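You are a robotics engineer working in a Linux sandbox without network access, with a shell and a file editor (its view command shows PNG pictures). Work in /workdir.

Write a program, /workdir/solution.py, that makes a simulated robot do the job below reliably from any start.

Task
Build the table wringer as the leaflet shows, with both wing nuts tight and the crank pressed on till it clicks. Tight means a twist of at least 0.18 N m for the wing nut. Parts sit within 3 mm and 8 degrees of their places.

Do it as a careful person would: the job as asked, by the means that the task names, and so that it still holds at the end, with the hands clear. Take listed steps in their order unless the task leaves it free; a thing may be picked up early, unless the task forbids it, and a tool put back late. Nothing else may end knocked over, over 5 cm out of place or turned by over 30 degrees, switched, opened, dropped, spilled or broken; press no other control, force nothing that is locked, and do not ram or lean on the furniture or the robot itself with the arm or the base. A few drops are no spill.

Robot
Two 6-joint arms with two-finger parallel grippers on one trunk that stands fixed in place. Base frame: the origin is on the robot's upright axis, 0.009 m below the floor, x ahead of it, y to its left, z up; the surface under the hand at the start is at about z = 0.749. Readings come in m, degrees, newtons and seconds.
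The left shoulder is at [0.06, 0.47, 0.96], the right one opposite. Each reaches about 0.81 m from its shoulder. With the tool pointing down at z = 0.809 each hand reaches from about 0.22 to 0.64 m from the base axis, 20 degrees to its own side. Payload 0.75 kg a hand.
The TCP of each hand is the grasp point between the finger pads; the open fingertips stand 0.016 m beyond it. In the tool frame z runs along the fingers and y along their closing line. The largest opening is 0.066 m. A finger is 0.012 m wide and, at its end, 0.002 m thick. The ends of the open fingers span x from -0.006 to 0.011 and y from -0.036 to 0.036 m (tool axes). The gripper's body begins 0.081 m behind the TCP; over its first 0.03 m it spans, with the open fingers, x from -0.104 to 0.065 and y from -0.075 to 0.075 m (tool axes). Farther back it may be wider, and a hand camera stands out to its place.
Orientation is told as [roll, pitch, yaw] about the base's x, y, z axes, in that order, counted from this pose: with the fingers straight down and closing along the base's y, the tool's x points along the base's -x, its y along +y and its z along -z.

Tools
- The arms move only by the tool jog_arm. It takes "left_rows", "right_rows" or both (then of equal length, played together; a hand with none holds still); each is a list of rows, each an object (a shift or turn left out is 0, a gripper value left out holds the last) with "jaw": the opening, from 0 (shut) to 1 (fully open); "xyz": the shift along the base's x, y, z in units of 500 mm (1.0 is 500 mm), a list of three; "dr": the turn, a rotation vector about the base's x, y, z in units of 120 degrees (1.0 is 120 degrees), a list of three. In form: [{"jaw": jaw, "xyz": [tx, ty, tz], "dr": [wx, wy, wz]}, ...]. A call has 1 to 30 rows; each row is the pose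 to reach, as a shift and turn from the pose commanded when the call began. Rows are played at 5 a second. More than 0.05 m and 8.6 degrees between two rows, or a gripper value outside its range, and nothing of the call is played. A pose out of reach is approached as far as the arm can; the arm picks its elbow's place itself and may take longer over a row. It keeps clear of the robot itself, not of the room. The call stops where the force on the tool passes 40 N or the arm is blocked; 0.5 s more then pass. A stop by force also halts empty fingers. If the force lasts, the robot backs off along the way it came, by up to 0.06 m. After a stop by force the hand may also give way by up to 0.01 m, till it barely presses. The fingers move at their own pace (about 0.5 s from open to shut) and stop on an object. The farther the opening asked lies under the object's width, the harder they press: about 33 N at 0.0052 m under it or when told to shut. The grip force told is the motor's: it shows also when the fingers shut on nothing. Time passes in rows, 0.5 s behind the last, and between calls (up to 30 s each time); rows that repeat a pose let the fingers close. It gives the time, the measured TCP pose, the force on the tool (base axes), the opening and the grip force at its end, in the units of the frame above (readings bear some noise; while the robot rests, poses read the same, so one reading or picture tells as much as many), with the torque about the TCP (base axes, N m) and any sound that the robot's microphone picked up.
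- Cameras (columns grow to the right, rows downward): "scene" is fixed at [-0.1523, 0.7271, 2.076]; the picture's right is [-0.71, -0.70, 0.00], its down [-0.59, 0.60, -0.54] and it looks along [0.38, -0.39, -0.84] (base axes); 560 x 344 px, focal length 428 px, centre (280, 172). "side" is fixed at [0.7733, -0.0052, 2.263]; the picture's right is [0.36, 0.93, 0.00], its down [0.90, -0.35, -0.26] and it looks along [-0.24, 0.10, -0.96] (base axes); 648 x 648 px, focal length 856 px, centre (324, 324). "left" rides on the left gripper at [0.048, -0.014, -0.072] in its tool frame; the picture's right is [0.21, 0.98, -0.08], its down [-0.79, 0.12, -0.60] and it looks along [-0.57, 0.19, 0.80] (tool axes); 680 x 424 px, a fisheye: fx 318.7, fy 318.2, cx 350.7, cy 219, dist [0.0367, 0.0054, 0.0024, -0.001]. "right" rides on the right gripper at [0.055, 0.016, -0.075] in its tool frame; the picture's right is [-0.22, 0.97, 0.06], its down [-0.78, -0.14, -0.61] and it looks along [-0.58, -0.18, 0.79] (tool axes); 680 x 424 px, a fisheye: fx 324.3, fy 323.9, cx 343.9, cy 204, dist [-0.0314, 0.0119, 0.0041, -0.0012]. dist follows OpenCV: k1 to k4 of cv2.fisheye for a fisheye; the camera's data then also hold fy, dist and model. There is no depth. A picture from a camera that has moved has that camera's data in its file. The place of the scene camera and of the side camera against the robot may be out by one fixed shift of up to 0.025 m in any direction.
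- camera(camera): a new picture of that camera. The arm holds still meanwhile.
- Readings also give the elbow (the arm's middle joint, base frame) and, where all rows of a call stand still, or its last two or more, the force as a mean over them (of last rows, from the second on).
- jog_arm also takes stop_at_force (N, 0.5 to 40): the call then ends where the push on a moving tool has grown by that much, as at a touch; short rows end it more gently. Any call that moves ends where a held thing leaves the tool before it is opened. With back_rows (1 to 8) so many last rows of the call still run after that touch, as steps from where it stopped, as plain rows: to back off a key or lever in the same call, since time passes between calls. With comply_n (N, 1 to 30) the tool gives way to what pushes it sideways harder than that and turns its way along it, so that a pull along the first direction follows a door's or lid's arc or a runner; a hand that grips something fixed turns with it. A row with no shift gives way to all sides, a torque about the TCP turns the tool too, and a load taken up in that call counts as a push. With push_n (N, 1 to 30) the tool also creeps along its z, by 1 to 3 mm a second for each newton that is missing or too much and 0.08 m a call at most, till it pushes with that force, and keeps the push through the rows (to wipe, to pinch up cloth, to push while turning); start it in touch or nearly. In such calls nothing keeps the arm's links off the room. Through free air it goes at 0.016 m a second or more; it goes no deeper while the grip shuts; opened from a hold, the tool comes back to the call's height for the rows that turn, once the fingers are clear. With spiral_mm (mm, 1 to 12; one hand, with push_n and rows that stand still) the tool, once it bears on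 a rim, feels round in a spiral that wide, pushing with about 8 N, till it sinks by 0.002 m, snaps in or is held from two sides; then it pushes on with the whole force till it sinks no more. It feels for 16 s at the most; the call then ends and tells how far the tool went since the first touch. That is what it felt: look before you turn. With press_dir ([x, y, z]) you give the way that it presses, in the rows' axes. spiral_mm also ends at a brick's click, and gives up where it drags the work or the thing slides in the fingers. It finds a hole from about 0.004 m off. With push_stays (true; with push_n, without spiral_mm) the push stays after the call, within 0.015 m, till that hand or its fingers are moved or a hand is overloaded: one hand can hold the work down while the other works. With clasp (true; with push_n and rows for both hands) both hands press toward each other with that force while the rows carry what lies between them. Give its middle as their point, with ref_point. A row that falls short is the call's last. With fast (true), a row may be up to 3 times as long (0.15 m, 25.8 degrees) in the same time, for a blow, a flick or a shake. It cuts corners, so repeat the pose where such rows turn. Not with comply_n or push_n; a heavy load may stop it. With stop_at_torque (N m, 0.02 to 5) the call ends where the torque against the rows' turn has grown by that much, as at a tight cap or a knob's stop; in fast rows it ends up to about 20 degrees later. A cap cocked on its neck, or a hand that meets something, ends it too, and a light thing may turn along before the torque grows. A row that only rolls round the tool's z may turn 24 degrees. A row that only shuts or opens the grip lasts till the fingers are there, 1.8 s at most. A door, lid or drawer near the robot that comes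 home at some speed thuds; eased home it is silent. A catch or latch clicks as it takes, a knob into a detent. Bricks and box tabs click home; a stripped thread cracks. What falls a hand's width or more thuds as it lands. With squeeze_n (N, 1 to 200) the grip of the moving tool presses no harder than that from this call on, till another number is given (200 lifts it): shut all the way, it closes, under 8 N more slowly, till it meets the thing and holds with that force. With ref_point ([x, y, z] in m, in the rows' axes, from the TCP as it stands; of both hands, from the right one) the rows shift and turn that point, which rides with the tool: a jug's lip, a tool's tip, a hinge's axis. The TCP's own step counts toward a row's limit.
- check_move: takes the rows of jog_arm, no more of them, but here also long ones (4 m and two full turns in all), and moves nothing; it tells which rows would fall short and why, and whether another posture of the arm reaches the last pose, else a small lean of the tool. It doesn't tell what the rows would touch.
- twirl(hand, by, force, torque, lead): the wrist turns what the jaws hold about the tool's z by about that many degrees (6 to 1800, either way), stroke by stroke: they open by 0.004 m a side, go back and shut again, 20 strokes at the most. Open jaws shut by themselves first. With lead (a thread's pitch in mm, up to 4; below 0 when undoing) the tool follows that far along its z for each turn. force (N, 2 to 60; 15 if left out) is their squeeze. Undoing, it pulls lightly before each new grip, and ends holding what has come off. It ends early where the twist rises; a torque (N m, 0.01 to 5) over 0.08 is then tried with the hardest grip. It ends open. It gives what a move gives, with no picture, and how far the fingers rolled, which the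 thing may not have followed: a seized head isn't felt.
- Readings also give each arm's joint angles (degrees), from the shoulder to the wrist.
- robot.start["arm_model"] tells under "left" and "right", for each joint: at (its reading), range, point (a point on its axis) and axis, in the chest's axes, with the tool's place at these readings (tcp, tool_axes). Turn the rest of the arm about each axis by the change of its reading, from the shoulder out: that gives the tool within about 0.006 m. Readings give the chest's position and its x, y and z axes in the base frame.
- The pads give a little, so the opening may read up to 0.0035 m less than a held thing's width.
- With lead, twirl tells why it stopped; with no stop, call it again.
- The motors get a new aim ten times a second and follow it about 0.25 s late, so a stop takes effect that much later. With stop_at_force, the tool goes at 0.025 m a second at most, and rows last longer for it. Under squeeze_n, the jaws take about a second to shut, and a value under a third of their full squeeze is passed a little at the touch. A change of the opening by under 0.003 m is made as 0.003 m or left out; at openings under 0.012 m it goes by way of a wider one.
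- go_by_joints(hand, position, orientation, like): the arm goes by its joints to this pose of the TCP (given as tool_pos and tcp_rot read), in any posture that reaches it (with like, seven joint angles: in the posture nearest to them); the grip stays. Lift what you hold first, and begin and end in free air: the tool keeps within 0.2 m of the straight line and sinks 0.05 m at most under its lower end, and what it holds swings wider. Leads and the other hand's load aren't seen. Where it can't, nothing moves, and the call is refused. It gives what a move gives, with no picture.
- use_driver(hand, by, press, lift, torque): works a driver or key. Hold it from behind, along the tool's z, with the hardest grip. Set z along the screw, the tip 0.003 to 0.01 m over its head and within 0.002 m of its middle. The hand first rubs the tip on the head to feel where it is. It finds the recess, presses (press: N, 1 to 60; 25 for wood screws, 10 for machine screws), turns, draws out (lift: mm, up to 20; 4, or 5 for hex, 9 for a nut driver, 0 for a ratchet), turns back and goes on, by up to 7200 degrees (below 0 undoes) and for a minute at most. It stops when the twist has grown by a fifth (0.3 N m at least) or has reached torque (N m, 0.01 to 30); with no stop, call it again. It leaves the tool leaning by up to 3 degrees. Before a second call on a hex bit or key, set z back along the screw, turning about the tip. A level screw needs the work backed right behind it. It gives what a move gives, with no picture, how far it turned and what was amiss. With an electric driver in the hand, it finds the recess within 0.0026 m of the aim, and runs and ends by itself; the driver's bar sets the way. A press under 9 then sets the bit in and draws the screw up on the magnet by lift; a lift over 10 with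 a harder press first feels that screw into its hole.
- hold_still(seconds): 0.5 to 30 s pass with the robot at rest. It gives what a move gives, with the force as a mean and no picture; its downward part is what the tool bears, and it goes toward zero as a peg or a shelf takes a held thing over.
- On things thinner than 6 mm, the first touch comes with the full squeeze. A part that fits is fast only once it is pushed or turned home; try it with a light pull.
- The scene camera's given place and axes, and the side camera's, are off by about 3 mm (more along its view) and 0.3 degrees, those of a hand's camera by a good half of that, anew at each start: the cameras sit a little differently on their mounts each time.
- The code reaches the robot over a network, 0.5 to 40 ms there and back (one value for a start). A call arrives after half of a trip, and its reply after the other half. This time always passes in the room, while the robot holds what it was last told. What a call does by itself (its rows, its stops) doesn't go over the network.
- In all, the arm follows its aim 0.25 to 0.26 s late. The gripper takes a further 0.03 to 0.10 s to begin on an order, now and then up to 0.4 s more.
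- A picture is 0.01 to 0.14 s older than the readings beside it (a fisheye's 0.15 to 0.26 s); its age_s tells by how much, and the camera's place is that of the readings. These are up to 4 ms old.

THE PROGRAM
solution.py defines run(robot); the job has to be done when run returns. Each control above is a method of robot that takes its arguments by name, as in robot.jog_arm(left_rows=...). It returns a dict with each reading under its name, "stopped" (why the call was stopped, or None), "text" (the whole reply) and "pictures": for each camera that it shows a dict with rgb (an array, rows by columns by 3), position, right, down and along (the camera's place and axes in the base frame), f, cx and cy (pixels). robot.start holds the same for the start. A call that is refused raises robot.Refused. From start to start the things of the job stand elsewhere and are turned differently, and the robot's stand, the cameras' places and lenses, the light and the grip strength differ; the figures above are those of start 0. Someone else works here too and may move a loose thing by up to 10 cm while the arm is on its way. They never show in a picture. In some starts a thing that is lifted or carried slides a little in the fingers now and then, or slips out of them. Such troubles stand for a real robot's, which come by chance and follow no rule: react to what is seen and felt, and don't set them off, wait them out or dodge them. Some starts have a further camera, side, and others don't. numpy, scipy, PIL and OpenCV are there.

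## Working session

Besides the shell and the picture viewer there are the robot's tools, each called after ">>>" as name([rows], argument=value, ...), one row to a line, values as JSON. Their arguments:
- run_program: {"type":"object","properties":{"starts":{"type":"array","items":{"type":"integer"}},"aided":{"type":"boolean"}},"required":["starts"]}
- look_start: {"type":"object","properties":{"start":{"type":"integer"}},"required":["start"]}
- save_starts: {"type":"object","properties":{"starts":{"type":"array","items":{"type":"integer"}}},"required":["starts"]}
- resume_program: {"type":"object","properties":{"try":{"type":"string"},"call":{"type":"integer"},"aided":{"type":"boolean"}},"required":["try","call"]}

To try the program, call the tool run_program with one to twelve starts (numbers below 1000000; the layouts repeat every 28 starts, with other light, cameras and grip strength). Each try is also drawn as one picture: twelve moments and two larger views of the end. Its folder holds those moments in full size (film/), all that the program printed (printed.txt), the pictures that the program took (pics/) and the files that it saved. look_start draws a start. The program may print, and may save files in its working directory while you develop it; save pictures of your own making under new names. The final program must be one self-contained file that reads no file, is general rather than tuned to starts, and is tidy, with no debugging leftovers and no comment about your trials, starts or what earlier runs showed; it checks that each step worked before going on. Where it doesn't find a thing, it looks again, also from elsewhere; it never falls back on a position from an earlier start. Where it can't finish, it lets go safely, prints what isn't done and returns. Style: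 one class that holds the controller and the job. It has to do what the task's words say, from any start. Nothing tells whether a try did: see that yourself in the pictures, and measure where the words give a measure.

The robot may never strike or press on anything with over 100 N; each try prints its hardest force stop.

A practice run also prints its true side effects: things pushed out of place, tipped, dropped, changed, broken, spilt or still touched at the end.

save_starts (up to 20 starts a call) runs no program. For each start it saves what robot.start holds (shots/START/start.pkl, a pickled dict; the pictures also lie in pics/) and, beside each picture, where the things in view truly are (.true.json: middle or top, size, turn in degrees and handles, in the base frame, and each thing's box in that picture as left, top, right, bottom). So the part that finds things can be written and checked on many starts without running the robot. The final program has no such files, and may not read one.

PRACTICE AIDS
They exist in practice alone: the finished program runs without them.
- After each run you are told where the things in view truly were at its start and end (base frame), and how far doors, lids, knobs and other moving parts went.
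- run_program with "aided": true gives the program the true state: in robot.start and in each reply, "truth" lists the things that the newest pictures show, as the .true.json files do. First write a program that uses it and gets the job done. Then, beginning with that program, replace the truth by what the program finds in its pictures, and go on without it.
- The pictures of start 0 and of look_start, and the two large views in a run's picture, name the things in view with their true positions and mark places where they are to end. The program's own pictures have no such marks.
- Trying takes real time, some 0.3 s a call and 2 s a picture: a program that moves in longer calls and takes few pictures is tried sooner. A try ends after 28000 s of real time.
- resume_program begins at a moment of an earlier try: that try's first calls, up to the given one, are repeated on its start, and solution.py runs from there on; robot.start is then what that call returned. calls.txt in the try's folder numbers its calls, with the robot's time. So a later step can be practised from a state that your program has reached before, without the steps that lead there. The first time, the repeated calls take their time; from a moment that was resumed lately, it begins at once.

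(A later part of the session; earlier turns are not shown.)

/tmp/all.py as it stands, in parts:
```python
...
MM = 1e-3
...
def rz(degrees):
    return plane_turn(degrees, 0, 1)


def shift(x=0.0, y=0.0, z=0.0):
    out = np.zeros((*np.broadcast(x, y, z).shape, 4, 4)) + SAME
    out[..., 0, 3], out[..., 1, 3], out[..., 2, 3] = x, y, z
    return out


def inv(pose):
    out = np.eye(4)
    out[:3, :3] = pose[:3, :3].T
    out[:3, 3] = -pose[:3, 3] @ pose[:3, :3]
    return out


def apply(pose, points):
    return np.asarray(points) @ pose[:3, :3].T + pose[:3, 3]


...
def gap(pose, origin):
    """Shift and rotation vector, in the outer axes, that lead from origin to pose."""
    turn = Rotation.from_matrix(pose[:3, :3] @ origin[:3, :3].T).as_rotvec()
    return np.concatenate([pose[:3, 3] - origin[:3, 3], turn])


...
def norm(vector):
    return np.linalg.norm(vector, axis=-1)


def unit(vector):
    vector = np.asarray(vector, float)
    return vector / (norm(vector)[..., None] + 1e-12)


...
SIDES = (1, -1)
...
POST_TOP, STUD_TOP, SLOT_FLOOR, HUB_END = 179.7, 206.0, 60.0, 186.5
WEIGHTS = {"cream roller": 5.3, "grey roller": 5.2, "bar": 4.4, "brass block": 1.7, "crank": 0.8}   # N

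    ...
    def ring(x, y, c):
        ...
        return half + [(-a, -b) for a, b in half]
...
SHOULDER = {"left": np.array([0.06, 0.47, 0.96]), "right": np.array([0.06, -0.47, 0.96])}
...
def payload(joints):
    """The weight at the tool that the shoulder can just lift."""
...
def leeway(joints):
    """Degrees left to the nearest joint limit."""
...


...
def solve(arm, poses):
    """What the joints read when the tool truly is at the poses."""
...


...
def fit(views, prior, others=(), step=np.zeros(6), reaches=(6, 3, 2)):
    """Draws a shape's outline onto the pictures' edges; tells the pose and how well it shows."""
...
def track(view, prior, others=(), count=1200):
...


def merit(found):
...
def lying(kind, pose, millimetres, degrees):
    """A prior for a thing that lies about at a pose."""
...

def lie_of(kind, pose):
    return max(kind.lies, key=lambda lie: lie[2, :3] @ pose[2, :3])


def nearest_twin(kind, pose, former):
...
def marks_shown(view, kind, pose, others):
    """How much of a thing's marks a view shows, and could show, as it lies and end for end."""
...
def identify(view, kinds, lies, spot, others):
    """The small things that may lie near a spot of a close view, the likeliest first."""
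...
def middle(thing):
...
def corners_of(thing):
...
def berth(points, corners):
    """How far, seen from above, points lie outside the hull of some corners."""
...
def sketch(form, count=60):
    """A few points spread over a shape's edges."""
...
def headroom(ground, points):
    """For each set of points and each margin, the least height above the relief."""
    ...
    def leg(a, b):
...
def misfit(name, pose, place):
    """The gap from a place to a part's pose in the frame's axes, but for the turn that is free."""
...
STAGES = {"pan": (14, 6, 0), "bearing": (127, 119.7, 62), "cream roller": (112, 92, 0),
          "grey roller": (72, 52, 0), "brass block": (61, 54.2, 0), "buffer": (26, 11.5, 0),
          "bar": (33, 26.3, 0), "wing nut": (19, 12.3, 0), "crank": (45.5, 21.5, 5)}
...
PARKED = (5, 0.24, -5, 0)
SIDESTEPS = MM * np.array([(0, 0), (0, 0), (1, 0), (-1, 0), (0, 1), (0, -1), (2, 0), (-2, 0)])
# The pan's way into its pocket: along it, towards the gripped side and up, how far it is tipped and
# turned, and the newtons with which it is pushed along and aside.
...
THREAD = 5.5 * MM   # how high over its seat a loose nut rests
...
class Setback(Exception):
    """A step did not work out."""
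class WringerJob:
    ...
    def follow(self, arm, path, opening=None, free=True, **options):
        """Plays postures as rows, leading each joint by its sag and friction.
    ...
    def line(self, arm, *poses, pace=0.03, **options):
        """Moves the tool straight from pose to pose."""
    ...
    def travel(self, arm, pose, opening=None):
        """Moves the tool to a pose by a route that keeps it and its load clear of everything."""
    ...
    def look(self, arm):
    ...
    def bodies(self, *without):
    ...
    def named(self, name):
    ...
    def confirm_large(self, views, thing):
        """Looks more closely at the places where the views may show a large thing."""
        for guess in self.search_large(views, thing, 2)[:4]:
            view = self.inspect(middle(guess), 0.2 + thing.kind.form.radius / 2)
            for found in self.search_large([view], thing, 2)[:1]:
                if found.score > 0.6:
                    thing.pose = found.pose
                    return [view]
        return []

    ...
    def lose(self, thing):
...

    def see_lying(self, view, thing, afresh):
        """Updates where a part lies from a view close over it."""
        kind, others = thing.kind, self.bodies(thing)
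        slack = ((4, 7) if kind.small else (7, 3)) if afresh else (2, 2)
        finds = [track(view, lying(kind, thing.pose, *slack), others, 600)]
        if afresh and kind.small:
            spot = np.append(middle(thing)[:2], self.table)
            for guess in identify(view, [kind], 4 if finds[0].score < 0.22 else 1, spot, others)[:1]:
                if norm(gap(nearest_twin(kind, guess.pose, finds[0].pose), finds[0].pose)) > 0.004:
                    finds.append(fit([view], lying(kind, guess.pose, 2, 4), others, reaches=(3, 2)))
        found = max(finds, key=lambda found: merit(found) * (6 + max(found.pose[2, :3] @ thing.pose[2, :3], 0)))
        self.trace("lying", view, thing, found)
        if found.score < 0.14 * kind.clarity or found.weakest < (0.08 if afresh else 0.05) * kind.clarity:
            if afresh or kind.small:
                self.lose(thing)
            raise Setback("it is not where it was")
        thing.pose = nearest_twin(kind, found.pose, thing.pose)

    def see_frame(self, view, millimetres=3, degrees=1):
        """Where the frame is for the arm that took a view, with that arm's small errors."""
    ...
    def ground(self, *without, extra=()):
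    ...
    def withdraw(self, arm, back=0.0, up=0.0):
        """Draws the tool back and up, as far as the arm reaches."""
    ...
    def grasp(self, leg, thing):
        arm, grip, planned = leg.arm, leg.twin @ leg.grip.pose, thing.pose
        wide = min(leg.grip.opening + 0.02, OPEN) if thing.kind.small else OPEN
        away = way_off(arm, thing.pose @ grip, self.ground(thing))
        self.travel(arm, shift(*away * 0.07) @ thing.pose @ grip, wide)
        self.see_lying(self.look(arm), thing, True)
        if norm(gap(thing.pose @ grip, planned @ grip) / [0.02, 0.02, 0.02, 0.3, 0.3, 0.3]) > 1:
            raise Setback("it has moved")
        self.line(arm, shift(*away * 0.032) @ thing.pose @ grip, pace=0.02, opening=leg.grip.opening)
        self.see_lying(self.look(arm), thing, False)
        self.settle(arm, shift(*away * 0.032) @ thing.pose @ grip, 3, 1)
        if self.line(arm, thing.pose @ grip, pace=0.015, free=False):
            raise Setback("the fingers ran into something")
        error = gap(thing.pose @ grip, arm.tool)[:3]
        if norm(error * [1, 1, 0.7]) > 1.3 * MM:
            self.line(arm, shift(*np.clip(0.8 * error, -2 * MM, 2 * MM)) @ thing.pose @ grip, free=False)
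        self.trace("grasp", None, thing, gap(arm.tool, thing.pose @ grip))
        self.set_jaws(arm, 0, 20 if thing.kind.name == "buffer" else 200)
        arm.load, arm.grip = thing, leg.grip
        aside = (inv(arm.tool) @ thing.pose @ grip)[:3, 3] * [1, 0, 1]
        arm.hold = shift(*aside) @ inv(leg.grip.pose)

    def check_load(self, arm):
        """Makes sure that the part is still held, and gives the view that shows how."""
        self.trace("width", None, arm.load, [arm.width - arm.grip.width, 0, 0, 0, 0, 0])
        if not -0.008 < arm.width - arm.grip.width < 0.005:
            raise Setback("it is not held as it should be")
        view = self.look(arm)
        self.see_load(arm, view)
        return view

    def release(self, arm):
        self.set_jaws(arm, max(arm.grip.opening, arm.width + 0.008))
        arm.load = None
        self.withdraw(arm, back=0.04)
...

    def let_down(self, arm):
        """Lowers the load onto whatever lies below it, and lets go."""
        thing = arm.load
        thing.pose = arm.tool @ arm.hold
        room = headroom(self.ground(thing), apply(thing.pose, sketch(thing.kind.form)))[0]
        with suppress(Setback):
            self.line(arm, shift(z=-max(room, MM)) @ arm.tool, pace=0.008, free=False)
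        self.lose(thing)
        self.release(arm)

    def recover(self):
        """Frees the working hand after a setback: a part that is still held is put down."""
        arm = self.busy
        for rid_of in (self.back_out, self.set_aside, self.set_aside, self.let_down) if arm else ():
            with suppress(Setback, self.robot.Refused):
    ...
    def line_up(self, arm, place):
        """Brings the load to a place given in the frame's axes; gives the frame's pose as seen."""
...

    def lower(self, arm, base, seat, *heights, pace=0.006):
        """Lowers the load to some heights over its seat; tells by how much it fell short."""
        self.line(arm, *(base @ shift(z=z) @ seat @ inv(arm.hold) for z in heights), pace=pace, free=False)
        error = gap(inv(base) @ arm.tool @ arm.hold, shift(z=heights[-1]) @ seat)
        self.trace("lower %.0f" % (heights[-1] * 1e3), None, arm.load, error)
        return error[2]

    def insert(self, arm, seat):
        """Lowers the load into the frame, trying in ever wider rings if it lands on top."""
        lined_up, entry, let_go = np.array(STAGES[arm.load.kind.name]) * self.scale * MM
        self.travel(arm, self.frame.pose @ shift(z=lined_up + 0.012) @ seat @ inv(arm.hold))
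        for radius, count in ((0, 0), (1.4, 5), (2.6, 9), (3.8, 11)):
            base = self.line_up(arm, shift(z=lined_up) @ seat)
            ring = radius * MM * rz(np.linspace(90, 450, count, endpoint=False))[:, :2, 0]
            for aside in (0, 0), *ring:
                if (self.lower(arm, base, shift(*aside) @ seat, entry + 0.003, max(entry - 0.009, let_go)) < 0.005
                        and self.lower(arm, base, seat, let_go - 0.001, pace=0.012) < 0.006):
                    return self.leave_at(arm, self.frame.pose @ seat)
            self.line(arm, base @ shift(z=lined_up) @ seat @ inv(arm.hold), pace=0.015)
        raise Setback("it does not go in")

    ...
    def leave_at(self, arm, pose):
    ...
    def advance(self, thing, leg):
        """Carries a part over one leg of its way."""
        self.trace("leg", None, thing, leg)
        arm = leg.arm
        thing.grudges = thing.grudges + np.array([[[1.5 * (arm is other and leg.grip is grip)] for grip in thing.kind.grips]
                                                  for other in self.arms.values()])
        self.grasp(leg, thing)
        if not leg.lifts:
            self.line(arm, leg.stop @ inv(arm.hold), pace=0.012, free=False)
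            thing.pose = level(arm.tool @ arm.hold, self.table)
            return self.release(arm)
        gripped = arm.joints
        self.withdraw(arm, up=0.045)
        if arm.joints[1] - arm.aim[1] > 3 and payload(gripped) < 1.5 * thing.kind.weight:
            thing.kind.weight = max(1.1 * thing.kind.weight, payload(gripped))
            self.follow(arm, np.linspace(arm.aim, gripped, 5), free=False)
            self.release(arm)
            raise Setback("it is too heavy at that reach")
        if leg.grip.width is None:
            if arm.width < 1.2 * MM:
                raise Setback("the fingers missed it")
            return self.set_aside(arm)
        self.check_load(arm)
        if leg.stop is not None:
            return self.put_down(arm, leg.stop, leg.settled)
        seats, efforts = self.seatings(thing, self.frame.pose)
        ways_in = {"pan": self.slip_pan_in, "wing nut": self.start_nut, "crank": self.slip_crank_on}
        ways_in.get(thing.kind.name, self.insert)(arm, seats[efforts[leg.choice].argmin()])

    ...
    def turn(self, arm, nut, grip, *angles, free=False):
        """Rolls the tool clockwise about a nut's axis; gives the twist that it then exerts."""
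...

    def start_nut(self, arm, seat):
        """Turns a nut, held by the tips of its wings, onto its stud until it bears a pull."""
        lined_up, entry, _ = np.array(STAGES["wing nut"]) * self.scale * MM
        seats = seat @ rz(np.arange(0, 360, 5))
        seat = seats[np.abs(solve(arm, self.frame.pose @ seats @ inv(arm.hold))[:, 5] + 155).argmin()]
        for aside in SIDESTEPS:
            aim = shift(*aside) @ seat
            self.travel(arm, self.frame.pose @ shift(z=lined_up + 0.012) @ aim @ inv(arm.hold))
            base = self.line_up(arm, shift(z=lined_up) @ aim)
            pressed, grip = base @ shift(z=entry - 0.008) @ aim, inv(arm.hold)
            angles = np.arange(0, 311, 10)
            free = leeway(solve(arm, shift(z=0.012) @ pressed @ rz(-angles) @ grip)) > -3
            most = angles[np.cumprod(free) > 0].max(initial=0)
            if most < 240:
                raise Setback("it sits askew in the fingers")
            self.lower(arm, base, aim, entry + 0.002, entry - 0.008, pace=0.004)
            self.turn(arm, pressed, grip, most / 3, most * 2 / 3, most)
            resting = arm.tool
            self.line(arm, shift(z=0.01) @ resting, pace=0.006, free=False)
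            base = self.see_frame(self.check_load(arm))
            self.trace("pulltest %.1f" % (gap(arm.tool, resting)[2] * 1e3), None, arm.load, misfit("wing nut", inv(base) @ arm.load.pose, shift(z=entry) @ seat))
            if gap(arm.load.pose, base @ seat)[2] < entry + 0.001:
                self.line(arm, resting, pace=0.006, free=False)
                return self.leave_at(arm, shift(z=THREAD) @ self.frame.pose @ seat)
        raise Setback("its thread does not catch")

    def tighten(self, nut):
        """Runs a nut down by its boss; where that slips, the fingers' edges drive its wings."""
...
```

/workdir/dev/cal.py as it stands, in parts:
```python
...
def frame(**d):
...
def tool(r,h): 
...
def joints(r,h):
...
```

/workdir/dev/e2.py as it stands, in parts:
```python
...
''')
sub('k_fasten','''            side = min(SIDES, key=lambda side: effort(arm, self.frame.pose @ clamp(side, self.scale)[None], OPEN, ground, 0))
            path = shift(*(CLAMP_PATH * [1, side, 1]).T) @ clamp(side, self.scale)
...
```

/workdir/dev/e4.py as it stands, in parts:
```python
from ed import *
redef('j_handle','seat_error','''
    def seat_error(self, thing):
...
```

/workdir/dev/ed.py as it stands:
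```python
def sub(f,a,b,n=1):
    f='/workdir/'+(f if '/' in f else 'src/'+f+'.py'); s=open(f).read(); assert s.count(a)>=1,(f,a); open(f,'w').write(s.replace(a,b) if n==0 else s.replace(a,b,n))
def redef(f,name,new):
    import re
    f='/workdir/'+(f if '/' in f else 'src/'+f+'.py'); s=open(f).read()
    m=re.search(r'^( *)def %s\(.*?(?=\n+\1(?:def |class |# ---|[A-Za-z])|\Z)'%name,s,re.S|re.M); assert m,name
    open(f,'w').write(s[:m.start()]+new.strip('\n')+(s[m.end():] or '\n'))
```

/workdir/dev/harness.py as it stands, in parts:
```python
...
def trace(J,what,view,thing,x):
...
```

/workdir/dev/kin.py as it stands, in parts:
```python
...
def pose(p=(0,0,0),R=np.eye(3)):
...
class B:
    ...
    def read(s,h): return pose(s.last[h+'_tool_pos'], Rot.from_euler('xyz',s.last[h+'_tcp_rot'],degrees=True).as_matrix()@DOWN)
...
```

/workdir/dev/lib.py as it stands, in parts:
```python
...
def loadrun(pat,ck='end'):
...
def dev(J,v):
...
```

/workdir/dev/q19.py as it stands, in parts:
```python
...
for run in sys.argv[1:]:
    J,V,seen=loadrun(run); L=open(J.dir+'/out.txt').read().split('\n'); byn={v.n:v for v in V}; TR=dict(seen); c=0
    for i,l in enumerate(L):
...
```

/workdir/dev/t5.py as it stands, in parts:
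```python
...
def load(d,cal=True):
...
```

View /tmp/t.jpg

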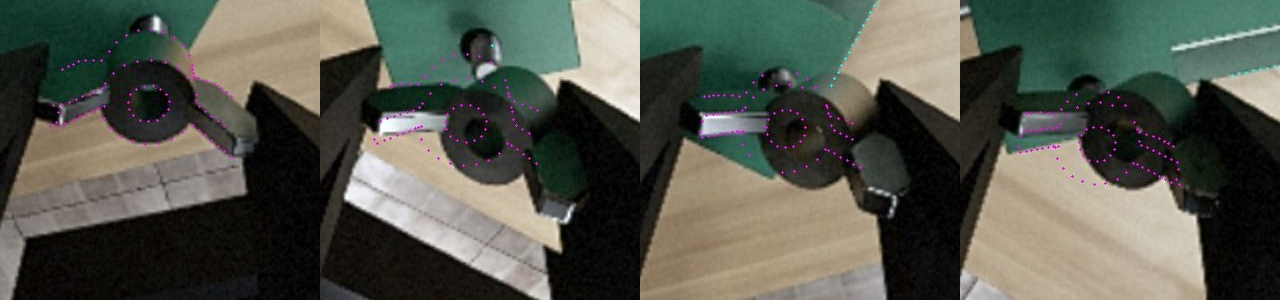

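```bash
cd /workdir/dev; python - <<'E'
from ed import *
sub('f_find','''def lie_of(kind, pose):''','''def track_along(view, kind, pose, others):
    """Tracks a large thing that lies about at a pose, but may be far off along its length."""
    finds = [track(view, lying(kind, pose, 7, 3), others, 600)]
    if finds[0].weakest < 0.6 * finds[0].score:
        finds += [track(view, lying(kind, pose @ shift(side * x * MM), 7, 3), others, 400)
                  for x in (15, 30, 45, 60) for side in SIDES]
    return max(finds, key=lambda found: merit(found) * (1 + 0.15 * (found is finds[0])))


def lie_of(kind, pose):''')
redef('h_look','see_lying','''
    def see_lying(self, view, thing):
        """Updates where a part lies from a view close over it; tells how well it shows."""
        kind, others = thing.kind, self.bodies(thing)
        if kind.small:
            finds = [track(view, lying(kind, thing.pose, 4, 7), others, 600)]
            spot = np.append(middle(thing)[:2], self.table)
            for guess in identify(view, [kind], 4 if finds[0].score < 0.22 else 1, spot, others)[:1]:
                if norm(gap(nearest_twin(kind, guess.pose, finds[0].pose), finds[0].pose)) > 0.004:
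                    finds.append(fit([view], lying(kind, guess.pose, 2, 4), others, reaches=(3, 2)))
            found = max(finds, key=lambda f: merit(f) * (6 + max(f.pose[2, :3] @ thing.pose[2, :3], 0)))
        else:
            found = track_along(view, kind, thing.pose, others)
        self.trace("lying", view, thing, found)
        if found.score < 0.14 * kind.clarity or found.weakest < 0.08 * kind.clarity:
            self.lose(thing)
            raise Setback("it is not where it was")
        thing.pose = nearest_twin(kind, found.pose, thing.pose)
        return found.score
''')
sub('j_handle','''        self.see_lying(self.look(arm), thing, True)''','''        shown = self.see_lying(self.look(arm), thing)''')
sub('j_handle','''        self.see_lying(self.look(arm), thing, False)
''','''        view = self.look(arm)
        found = track(view, lying(thing.kind, thing.pose, 2, 2), self.bodies(thing), 600)
        self.trace("lying", view, thing, found)
        if found.score < min(0.14 * thing.kind.clarity, shown / 2) or found.weakest < 0.05:
            raise Setback("it has just moved")
        thing.pose = found.pose
''')
sub('h_look','''                if found.score > 0.6:
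                    thing.pose = found.pose
''','''                if found.score > 0.6:
                    slid = track_along(view, found.kind, found.pose, self.bodies(thing))
                    thing.pose = (slid if "roller" in thing.kind.name else found).pose
''')
sub('j_handle','''        arm.load, arm.grip = thing, leg.grip
''','''        arm.load, arm.grip, arm.taken_at = thing, leg.grip, arm.tool
''')
redef('j_handle','let_down','''
    def let_down(self, arm):
        """Lowers the load onto what lies below it, clear of the frame if it can, and lets go."""
        thing = arm.load
        if berth(arm.tool[:3, 3], corners_of(self.frame)) < 0.05 < berth(arm.taken_at[:3, 3], corners_of(self.frame)):
            with suppress(Setback):
                self.travel(arm, shift(z=0.06) @ arm.taken_at)
        thing.pose = arm.tool @ arm.hold
        room = headroom(self.ground(thing), apply(thing.pose, sketch(thing.kind.form)))[0]
        with suppress(Setback):
            self.line(arm, shift(z=-max(room, MM)) @ arm.tool, pace=0.008, free=False)
        self.lose(thing)
        self.release(arm)
''')
redef('j_handle','lower','''
    def lower(self, arm, base, seat, *heights, pace=0.006):
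        """Lowers the load to some heights over its seat; tells by how much it fell short."""
        if self.line(arm, *base @ shift(z=np.array(heights)) @ seat @ inv(arm.hold), pace=pace, free=False):
            raise Setback("it jams")
        error = gap(inv(base) @ arm.tool @ arm.hold, shift(z=heights[-1]) @ seat)
        self.trace("lower %.0f" % (heights[-1] * 1e3), None, arm.load, error)
        return error[2]
''')
sub('j_handle','''            for aside in (0, 0), *ring:
''','''            for aside in (0, 0), *ring[::1 if arm.load.kind.small else 5]:
''')
sub('j_handle','''        gripped = arm.joints
        self.withdraw(arm, up=0.045)
        if arm.joints[1] - arm.aim[1] > 3 and payload(gripped) < 1.5 * thing.kind.weight:
            thing.kind.weight = max(1.1 * thing.kind.weight, payload(gripped))
            self.follow(arm, np.linspace(arm.aim, gripped, 5), free=False)
            self.release(arm)
            raise Setback("it is too heavy at that reach")
''','''        self.lift(arm)
''')
sub('j_handle','''    def check_load(self, arm):''','''    def lift(self, arm):
        """Raises the load; one that is too heavy there is drawn towards the shoulder until it rises."""
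        start, thing = arm.tool, arm.load
        if payload(arm.joints) < 1.2 * thing.kind.weight:
            inward = unit((SHOULDER[arm.name] - start[:3, 3])[:2])
            for way in (0.005, 0.02, 0.035, 0.05, 0.07):
                self.line(arm, shift(*way * inward, 0.042) @ start, pace=0.012, free=False)
                self.trace("lift %.1f/%.1f" % (payload(arm.joints), thing.kind.weight), None, thing, gap(arm.tool, start))
                if gap(arm.tool, start)[2] > 0.028:
                    return
            self.line(arm, shift(*way * inward) @ start, pace=0.012, free=False)
            thing.pose = shift(*gap(arm.tool, start)[:2]) @ thing.pose
            self.release(arm)
            raise Setback("it is too heavy at that reach")
        self.withdraw(arm, up=0.045)

    def check_load(self, arm):''')
redef('k_fasten','start_nut','''
    def start_nut(self, arm, seat):
        """Turns a nut, held by the tips of its wings, onto its stud until it bears a pull."""
        lined_up, entry, _ = np.array(STAGES["wing nut"]) * self.scale * MM
        seats = seat @ rz(np.arange(0, 360, 5))
        seat = seats[np.abs(solve(arm, self.frame.pose @ seats @ inv(arm.hold))[:, 5] + 155).argmin()]
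        misses = sum(nut.failures for nut in self.named("wing nut") if not nut.seated)
        aim = shift(*rz(152 * misses)[:2, 0] * MM * (misses > 2)) @ seat
        self.travel(arm, self.frame.pose @ shift(z=lined_up + 0.012) @ aim @ inv(arm.hold))
        base = self.line_up(arm, shift(z=lined_up) @ aim)
        pressed, grip = base @ shift(z=entry - 0.008) @ aim, inv(arm.hold)
        angles = np.arange(0, 311, 10)
        free = leeway(solve(arm, shift(z=0.012) @ pressed @ rz(-angles) @ grip)) > -3
        most = angles[np.cumprod(free) > 0].max(initial=0)
        if most < 240:
            raise Setback("it sits askew in the fingers")
        self.lower(arm, base, aim, entry + 0.002, entry - 0.008, pace=0.004)
        self.turn(arm, pressed, grip, most / 3, most * 2 / 3, most)
        resting = arm.tool
        self.line(arm, shift(z=0.01) @ resting, pace=0.006, free=False)
        base = self.see_frame(self.check_load(arm))
        self.trace("pulltest %.1f" % (gap(arm.tool, resting)[2] * 1e3), None, arm.load, misfit("wing nut", inv(base) @ arm.load.pose, shift(z=entry) @ seat))
        if gap(arm.load.pose, base @ seat)[2] > entry + 0.001:
            raise Setback("its thread does not catch")
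        self.line(arm, resting, pace=0.006, free=False)
        self.leave_at(arm, shift(z=THREAD) @ self.frame.pose @ seat)
''')
sub('g_move','''SIDESTEPS = MM * np.array([(0, 0), (0, 0), (1, 0), (-1, 0), (0, 1), (0, -1), (2, 0), (-2, 0)])
''','')
E
cat > q20.py <<'E'
# tell_ends on a seated cream roller
from lib import *
for run in sys.argv[1:]:
    J,V,seen=loadrun(run); L=open(J.dir+'/out.txt').read().split('\n'); byn={v.n:v for v in V}; sh=np.zeros((2,2)); c=0
    for l in L:
        m=re.match(r'\s*(\d+)\s+\d+\s+SEAT cream',l)
        if not m: continue
        t=J.named('cream roller')[0]; v=dev(J,byn[int(m[1])])
        for th,(nm,p) in zip(J.things,v.things): th.pose=p
        sh+=marks_shown(v,t.kind,t.pose,J.bodies(t)); c+=1
        if c==2: break
    print(run,sh.round().tolist(),'lead %.2f'%np.subtract(*sh[0]/(sh[1]+5)))
J,V,seen=loadrun('064_start24'); byn={v.n:v for v in V}; v=dev(J,byn[465]); t=J.named('cream roller')[0]
for th,(nm,p) in zip(J.things,byn[467].things): th.pose=p
f=track_along(v,t.kind,t.pose,J.bodies(t)); print(apply(f.pose,t.kind.form.centre),f.score,f.weakest)
E
python q20.py 064_start16 064_start17 064_start19 064_start20 064_start21 064_start23 063_start10 063_start15 063_start8 063_start7 063_start11 063_start12; grep -h "withdraw advance" ../runs/06[34]*/moves.txt | sed -E 's/ +/ /g' | grep -oE "err \[[^]]*\]" | tr -d '[]' | awk '$4<-9{printf "%s ",$4}'
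```

```text
064_start16 [[14.0, 0.0], [26.0, 0.0]] lead 0.44
064_start17 [[16.0, 0.0], [35.0, 0.0]] lead 0.40
064_start19 [[8.0, 0.0], [10.0, 0.0]] lead 0.50
064_start20 [[12.0, 0.0], [20.0, 12.0]] lead 0.47
064_start21 [[18.0, 0.0], [26.0, 8.0]] lead 0.55
064_start23 [[0.0, 2.0], [0.0, 13.0]] lead -0.10
063_start10 [[10.0, 0.0], [13.0, 0.0]] lead 0.54
063_start15 [[0.0, 0.0], [0.0, 0.0]] lead 0.00
063_start8 [[0.0, 0.0], [0.0, 0.0]] lead 0.00
063_start7 [[6.0, 0.0], [11.0, 0.0]] lead 0.40
063_start11 [[22.0, 0.0], [36.0, 0.0]] lead 0.53
063_start12 [[0.0, 0.0], [0.0, 0.0]] lead 0.00
[0.34 0.04 0.76] 0.3578831120801743 0.1140172720384848
-9.4 -12.7 -13.7 -15.5 -9.4 -10.5 -16.2 -13.2 -10.2 -16.9 -9.5 -16.3 -9.4 -10.2 -12.5 -10.1 -9.5 -11.9 -10.1 -10.8 -10.8 -13.1 -9.4 -10.1 -9.3 -9.4 -10.5 -11.6 -10.3 -10.4 -18.7 -12.6 -15.5 -11.8 -17.1 -38.2 -44.2 -44.4 -17.5 -15.9 -11.1 -10.2 -15.8 -14.6 -12.1 -9.2 -11. -13.5 -11.5 -11.6 -9.2 -14.3 -9.3 -10.7 -11.7 -10.7 -12.1 -10. -11.9 -10. -9.3 -10.4 -13.4 -17.2 -11. 
```

```bash
cd /workdir; ls; ls src dev | head -100; wc src/*.py; cat dev/mk; cat dev/rs; cat dev/sb
```

```text
__pycache__
dev
moves.txt
pics
runs
shots
solution.py
src
start0
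dev:
a.png
b.png
base0.py
bel
c1.py
c2.py
c3.py
c4.py
c5.py
c6.py
c7.py
c8.py
c9.py
cal.py
cq
cr
ct.py
e1.py
e2.py
e3.py
e4.py
ed.py
exp.txt
fin.py
fs.py
fs2.py
fs3.py
harness.py
ids
kin.py
lg
lib.py
lo
m1.py
m2.py
m3.py
mk
moves.txt
n1.py
nz
o0.txt
o1.txt
obs18.pkl
off18.pkl
p1.py
p2.py
p7.py
p8.py
p9.py
pall
par
plan_view.py
pv
q10.py
q11.py
q16.py
q17.py
q18.py
q19.py
q20.py
q3.py
q4.py
q5.py
q6.py
q7.py
q8.py
q9.py
replay.py
rs
sb
sl.py
sl2.py
t1.py
t10.py
t11.py
t12.py
t13.py
t14.py
t15.py
t16.py
t17.py
t18.py
t2.py
t20.py
t21.py
t3.py
t4.py
t5.py
t6.py
t7.py
t8.py
t9.py
tl
tv.py
tw
util.py
x1.py
x2.py
x3.py
   144    560   4114 src/a_geom.py
   144    895   7261 src/b_shape.py
   229   1609  11072 src/c_parts.py
   132    834   6409 src/d_arm.py
   250   1553  12505 src/e_see.py
   235   1696  12931 src/f_find.py
   349   2421  18092 src/f_plan.py
    91    684   5407 src/f_tow.py
   187   1289  10333 src/g_move.py
   353   2257  20822 src/h_look.py
    78    459   4712 src/i_plan.py
   351   2302  20155 src/j_handle.py
   205   1576  12462 src/k_fasten.py
    81    318   3414 src/l_job.py
     4      3     48 src/m_run.py
  2833  18456 149737 total
#!/bin/bash
# dev/mk tail.py : builds solution.py from src plus dev tails
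cd /workdir; cat src/*.py "$@" > solution.py; python -m py_compile solution.py && python -m pyflakes solution.py 2>/dev/null | head
#!/bin/bash
# dev/rs STEPS TOW run/ck ... : builds a resuming solution
cd /workdir; s=$1; t=$2; shift 2; L=""; for a in "$@"; do f=$(ls runs/${a%%/*}/ck_${a##*/}_*.pkl | head -1); L="$L'/workdir/$f',"; echo $f; done
echo "RESUME=[$L]; STEPS=$s; TOW=$t" > /tmp/rs.py; dev/mk dev/harness.py /tmp/rs.py dev/xr.py
#!/bin/bash
# setbacks only, repeated ones merged
for d in /workdir/runs/$1*; do echo "== ${d##*/}"; grep -E "checkpoint|SETBACK|STOP|TEXT|Error|line [0-9]+, in|Stopped|built" $d/out.txt | sed -E 's/ +/ /g; s/^ ?([0-9]+) [0-9]+ == checkpoint (\S+).*/\1 <\2>/; s/^ ?([0-9]+) [0-9]+ SETBACK/\1/; s/^ ?([0-9]+) [0-9]+ STOP.*hand\): (.{25}).*/\1 STOP \2/; s/^ ?([0-9]+) [0-9]+ TEXT heard:/\1/; s/\. Not done.*//' | awk '{k=$0; sub(/^[0-9]+ /,"",k); if(k==p){c++}else{if(c)printf "(+%d)",c; c=0; printf "; %s",substr($0,1,140)}; p=k}END{print ""}' | sed -E 's/(; [0-9]+ <[a-z0-9-]+>)+(; [0-9]+ <[a-z0-9-]+>)/\2/g'; done
```

```bash
cd /workdir; cat src/l_job.py src/m_run.py
```

```text
    # ------------------------------------------------------------ the job

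    def persist(self, step, *args, tries=20):
        """Repeats a step until it tells that it is done, getting over setbacks on the way."""
        why = "it takes too many attempts"
        for _ in range(tries):
            try:
                if self.frame_astray:
                    self.find_frame_again()
                if step(*args):
                    return
            except (Setback, self.robot.Refused) as setback:
                why = str(setback)
                self.trace("setback", None, None, why)
                self.recover()
        raise Setback(why)

    def clear_away(self, thing):
        if thing.pose is None:
            self.search_again(thing)
        leg = self.next_leg(thing)
        if leg.stop is None or norm((leg.stop - thing.pose)[:3, 3]) > 0.012:
            self.advance(thing, leg)
        return leg.lifts

    def draw_frame_near(self):
        """Slides the frame towards where the left hand can work on it upright, clearing its way."""
        pulls = self.next_pulls()[1]
        self.swept = [self.frame.pose, *(pose for pull in pulls for pose in pull.poses)]
        for thing in self.in_the_way():
            with suppress(Setback):
                self.persist(self.clear_away, thing, tries=4)
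        self.swept = []
        if pulls:
            self.pull_frame(pulls[0])
            self.trace("pulled", None, self.frame, gap(self.frame.pose, pulls[0].poses[-1]))
        return not pulls

    def check_seat(self, thing):
        error = self.seat_error(thing)
        for _ in range(4):
            if "roller" in thing.kind.name and abs(error[0]) > 1.3 * MM and error[2] < 3 * MM:
                self.slide_roller(thing, -error[0])
                error = self.seat_error(thing)
        return sits(thing.kind, error)

    def fit_part(self, name, end):
        """Takes a part one step on; tells whether it is then fast in its place."""
        thing = min((thing for thing in self.named(name) if not thing.seated),
                    key=lambda thing: (not thing.placed, thing.failures // 2))
        thing.end, thing.failures = end, thing.failures + 1
        if thing.pose is None:
            self.search_again(thing)
        if not thing.placed:
            self.advance(thing, self.next_leg(thing))
        if thing.placed:
            finish = {"wing nut": self.tighten, "crank": self.press_crank}.get(name, self.check_seat)
            thing.placed = thing.seated = finish(thing)
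        thing.failures -= 1
        return thing.seated

    def build(self):
        steps = [("finding the parts", self.map_table), ("placing the frame", self.draw_frame_near),
                 ("measuring the frame", self.study_frame)]
        kinds = make_kinds(1.0)
        steps += [(name, self.fit_part, name, end) for name in STAGES for end in SIDES[:kinds[name].count]]
        try:
            while steps:
                self.trace("step", None, None, steps[0])
                self.persist(*steps[0][1:])
                steps.pop(0)
            print("The wringer is built.")
        except Setback as setback:
            print(f"Stopped at {steps[0][0]}: {setback}. Not done:", ", ".join(step[0] for step in steps))
        with suppress(Setback):
            self.persist(self.park, tries=3)

    def park(self):
        self.take_turn(None)
        return True


def run(robot):
    WringerJob(robot).build()
```

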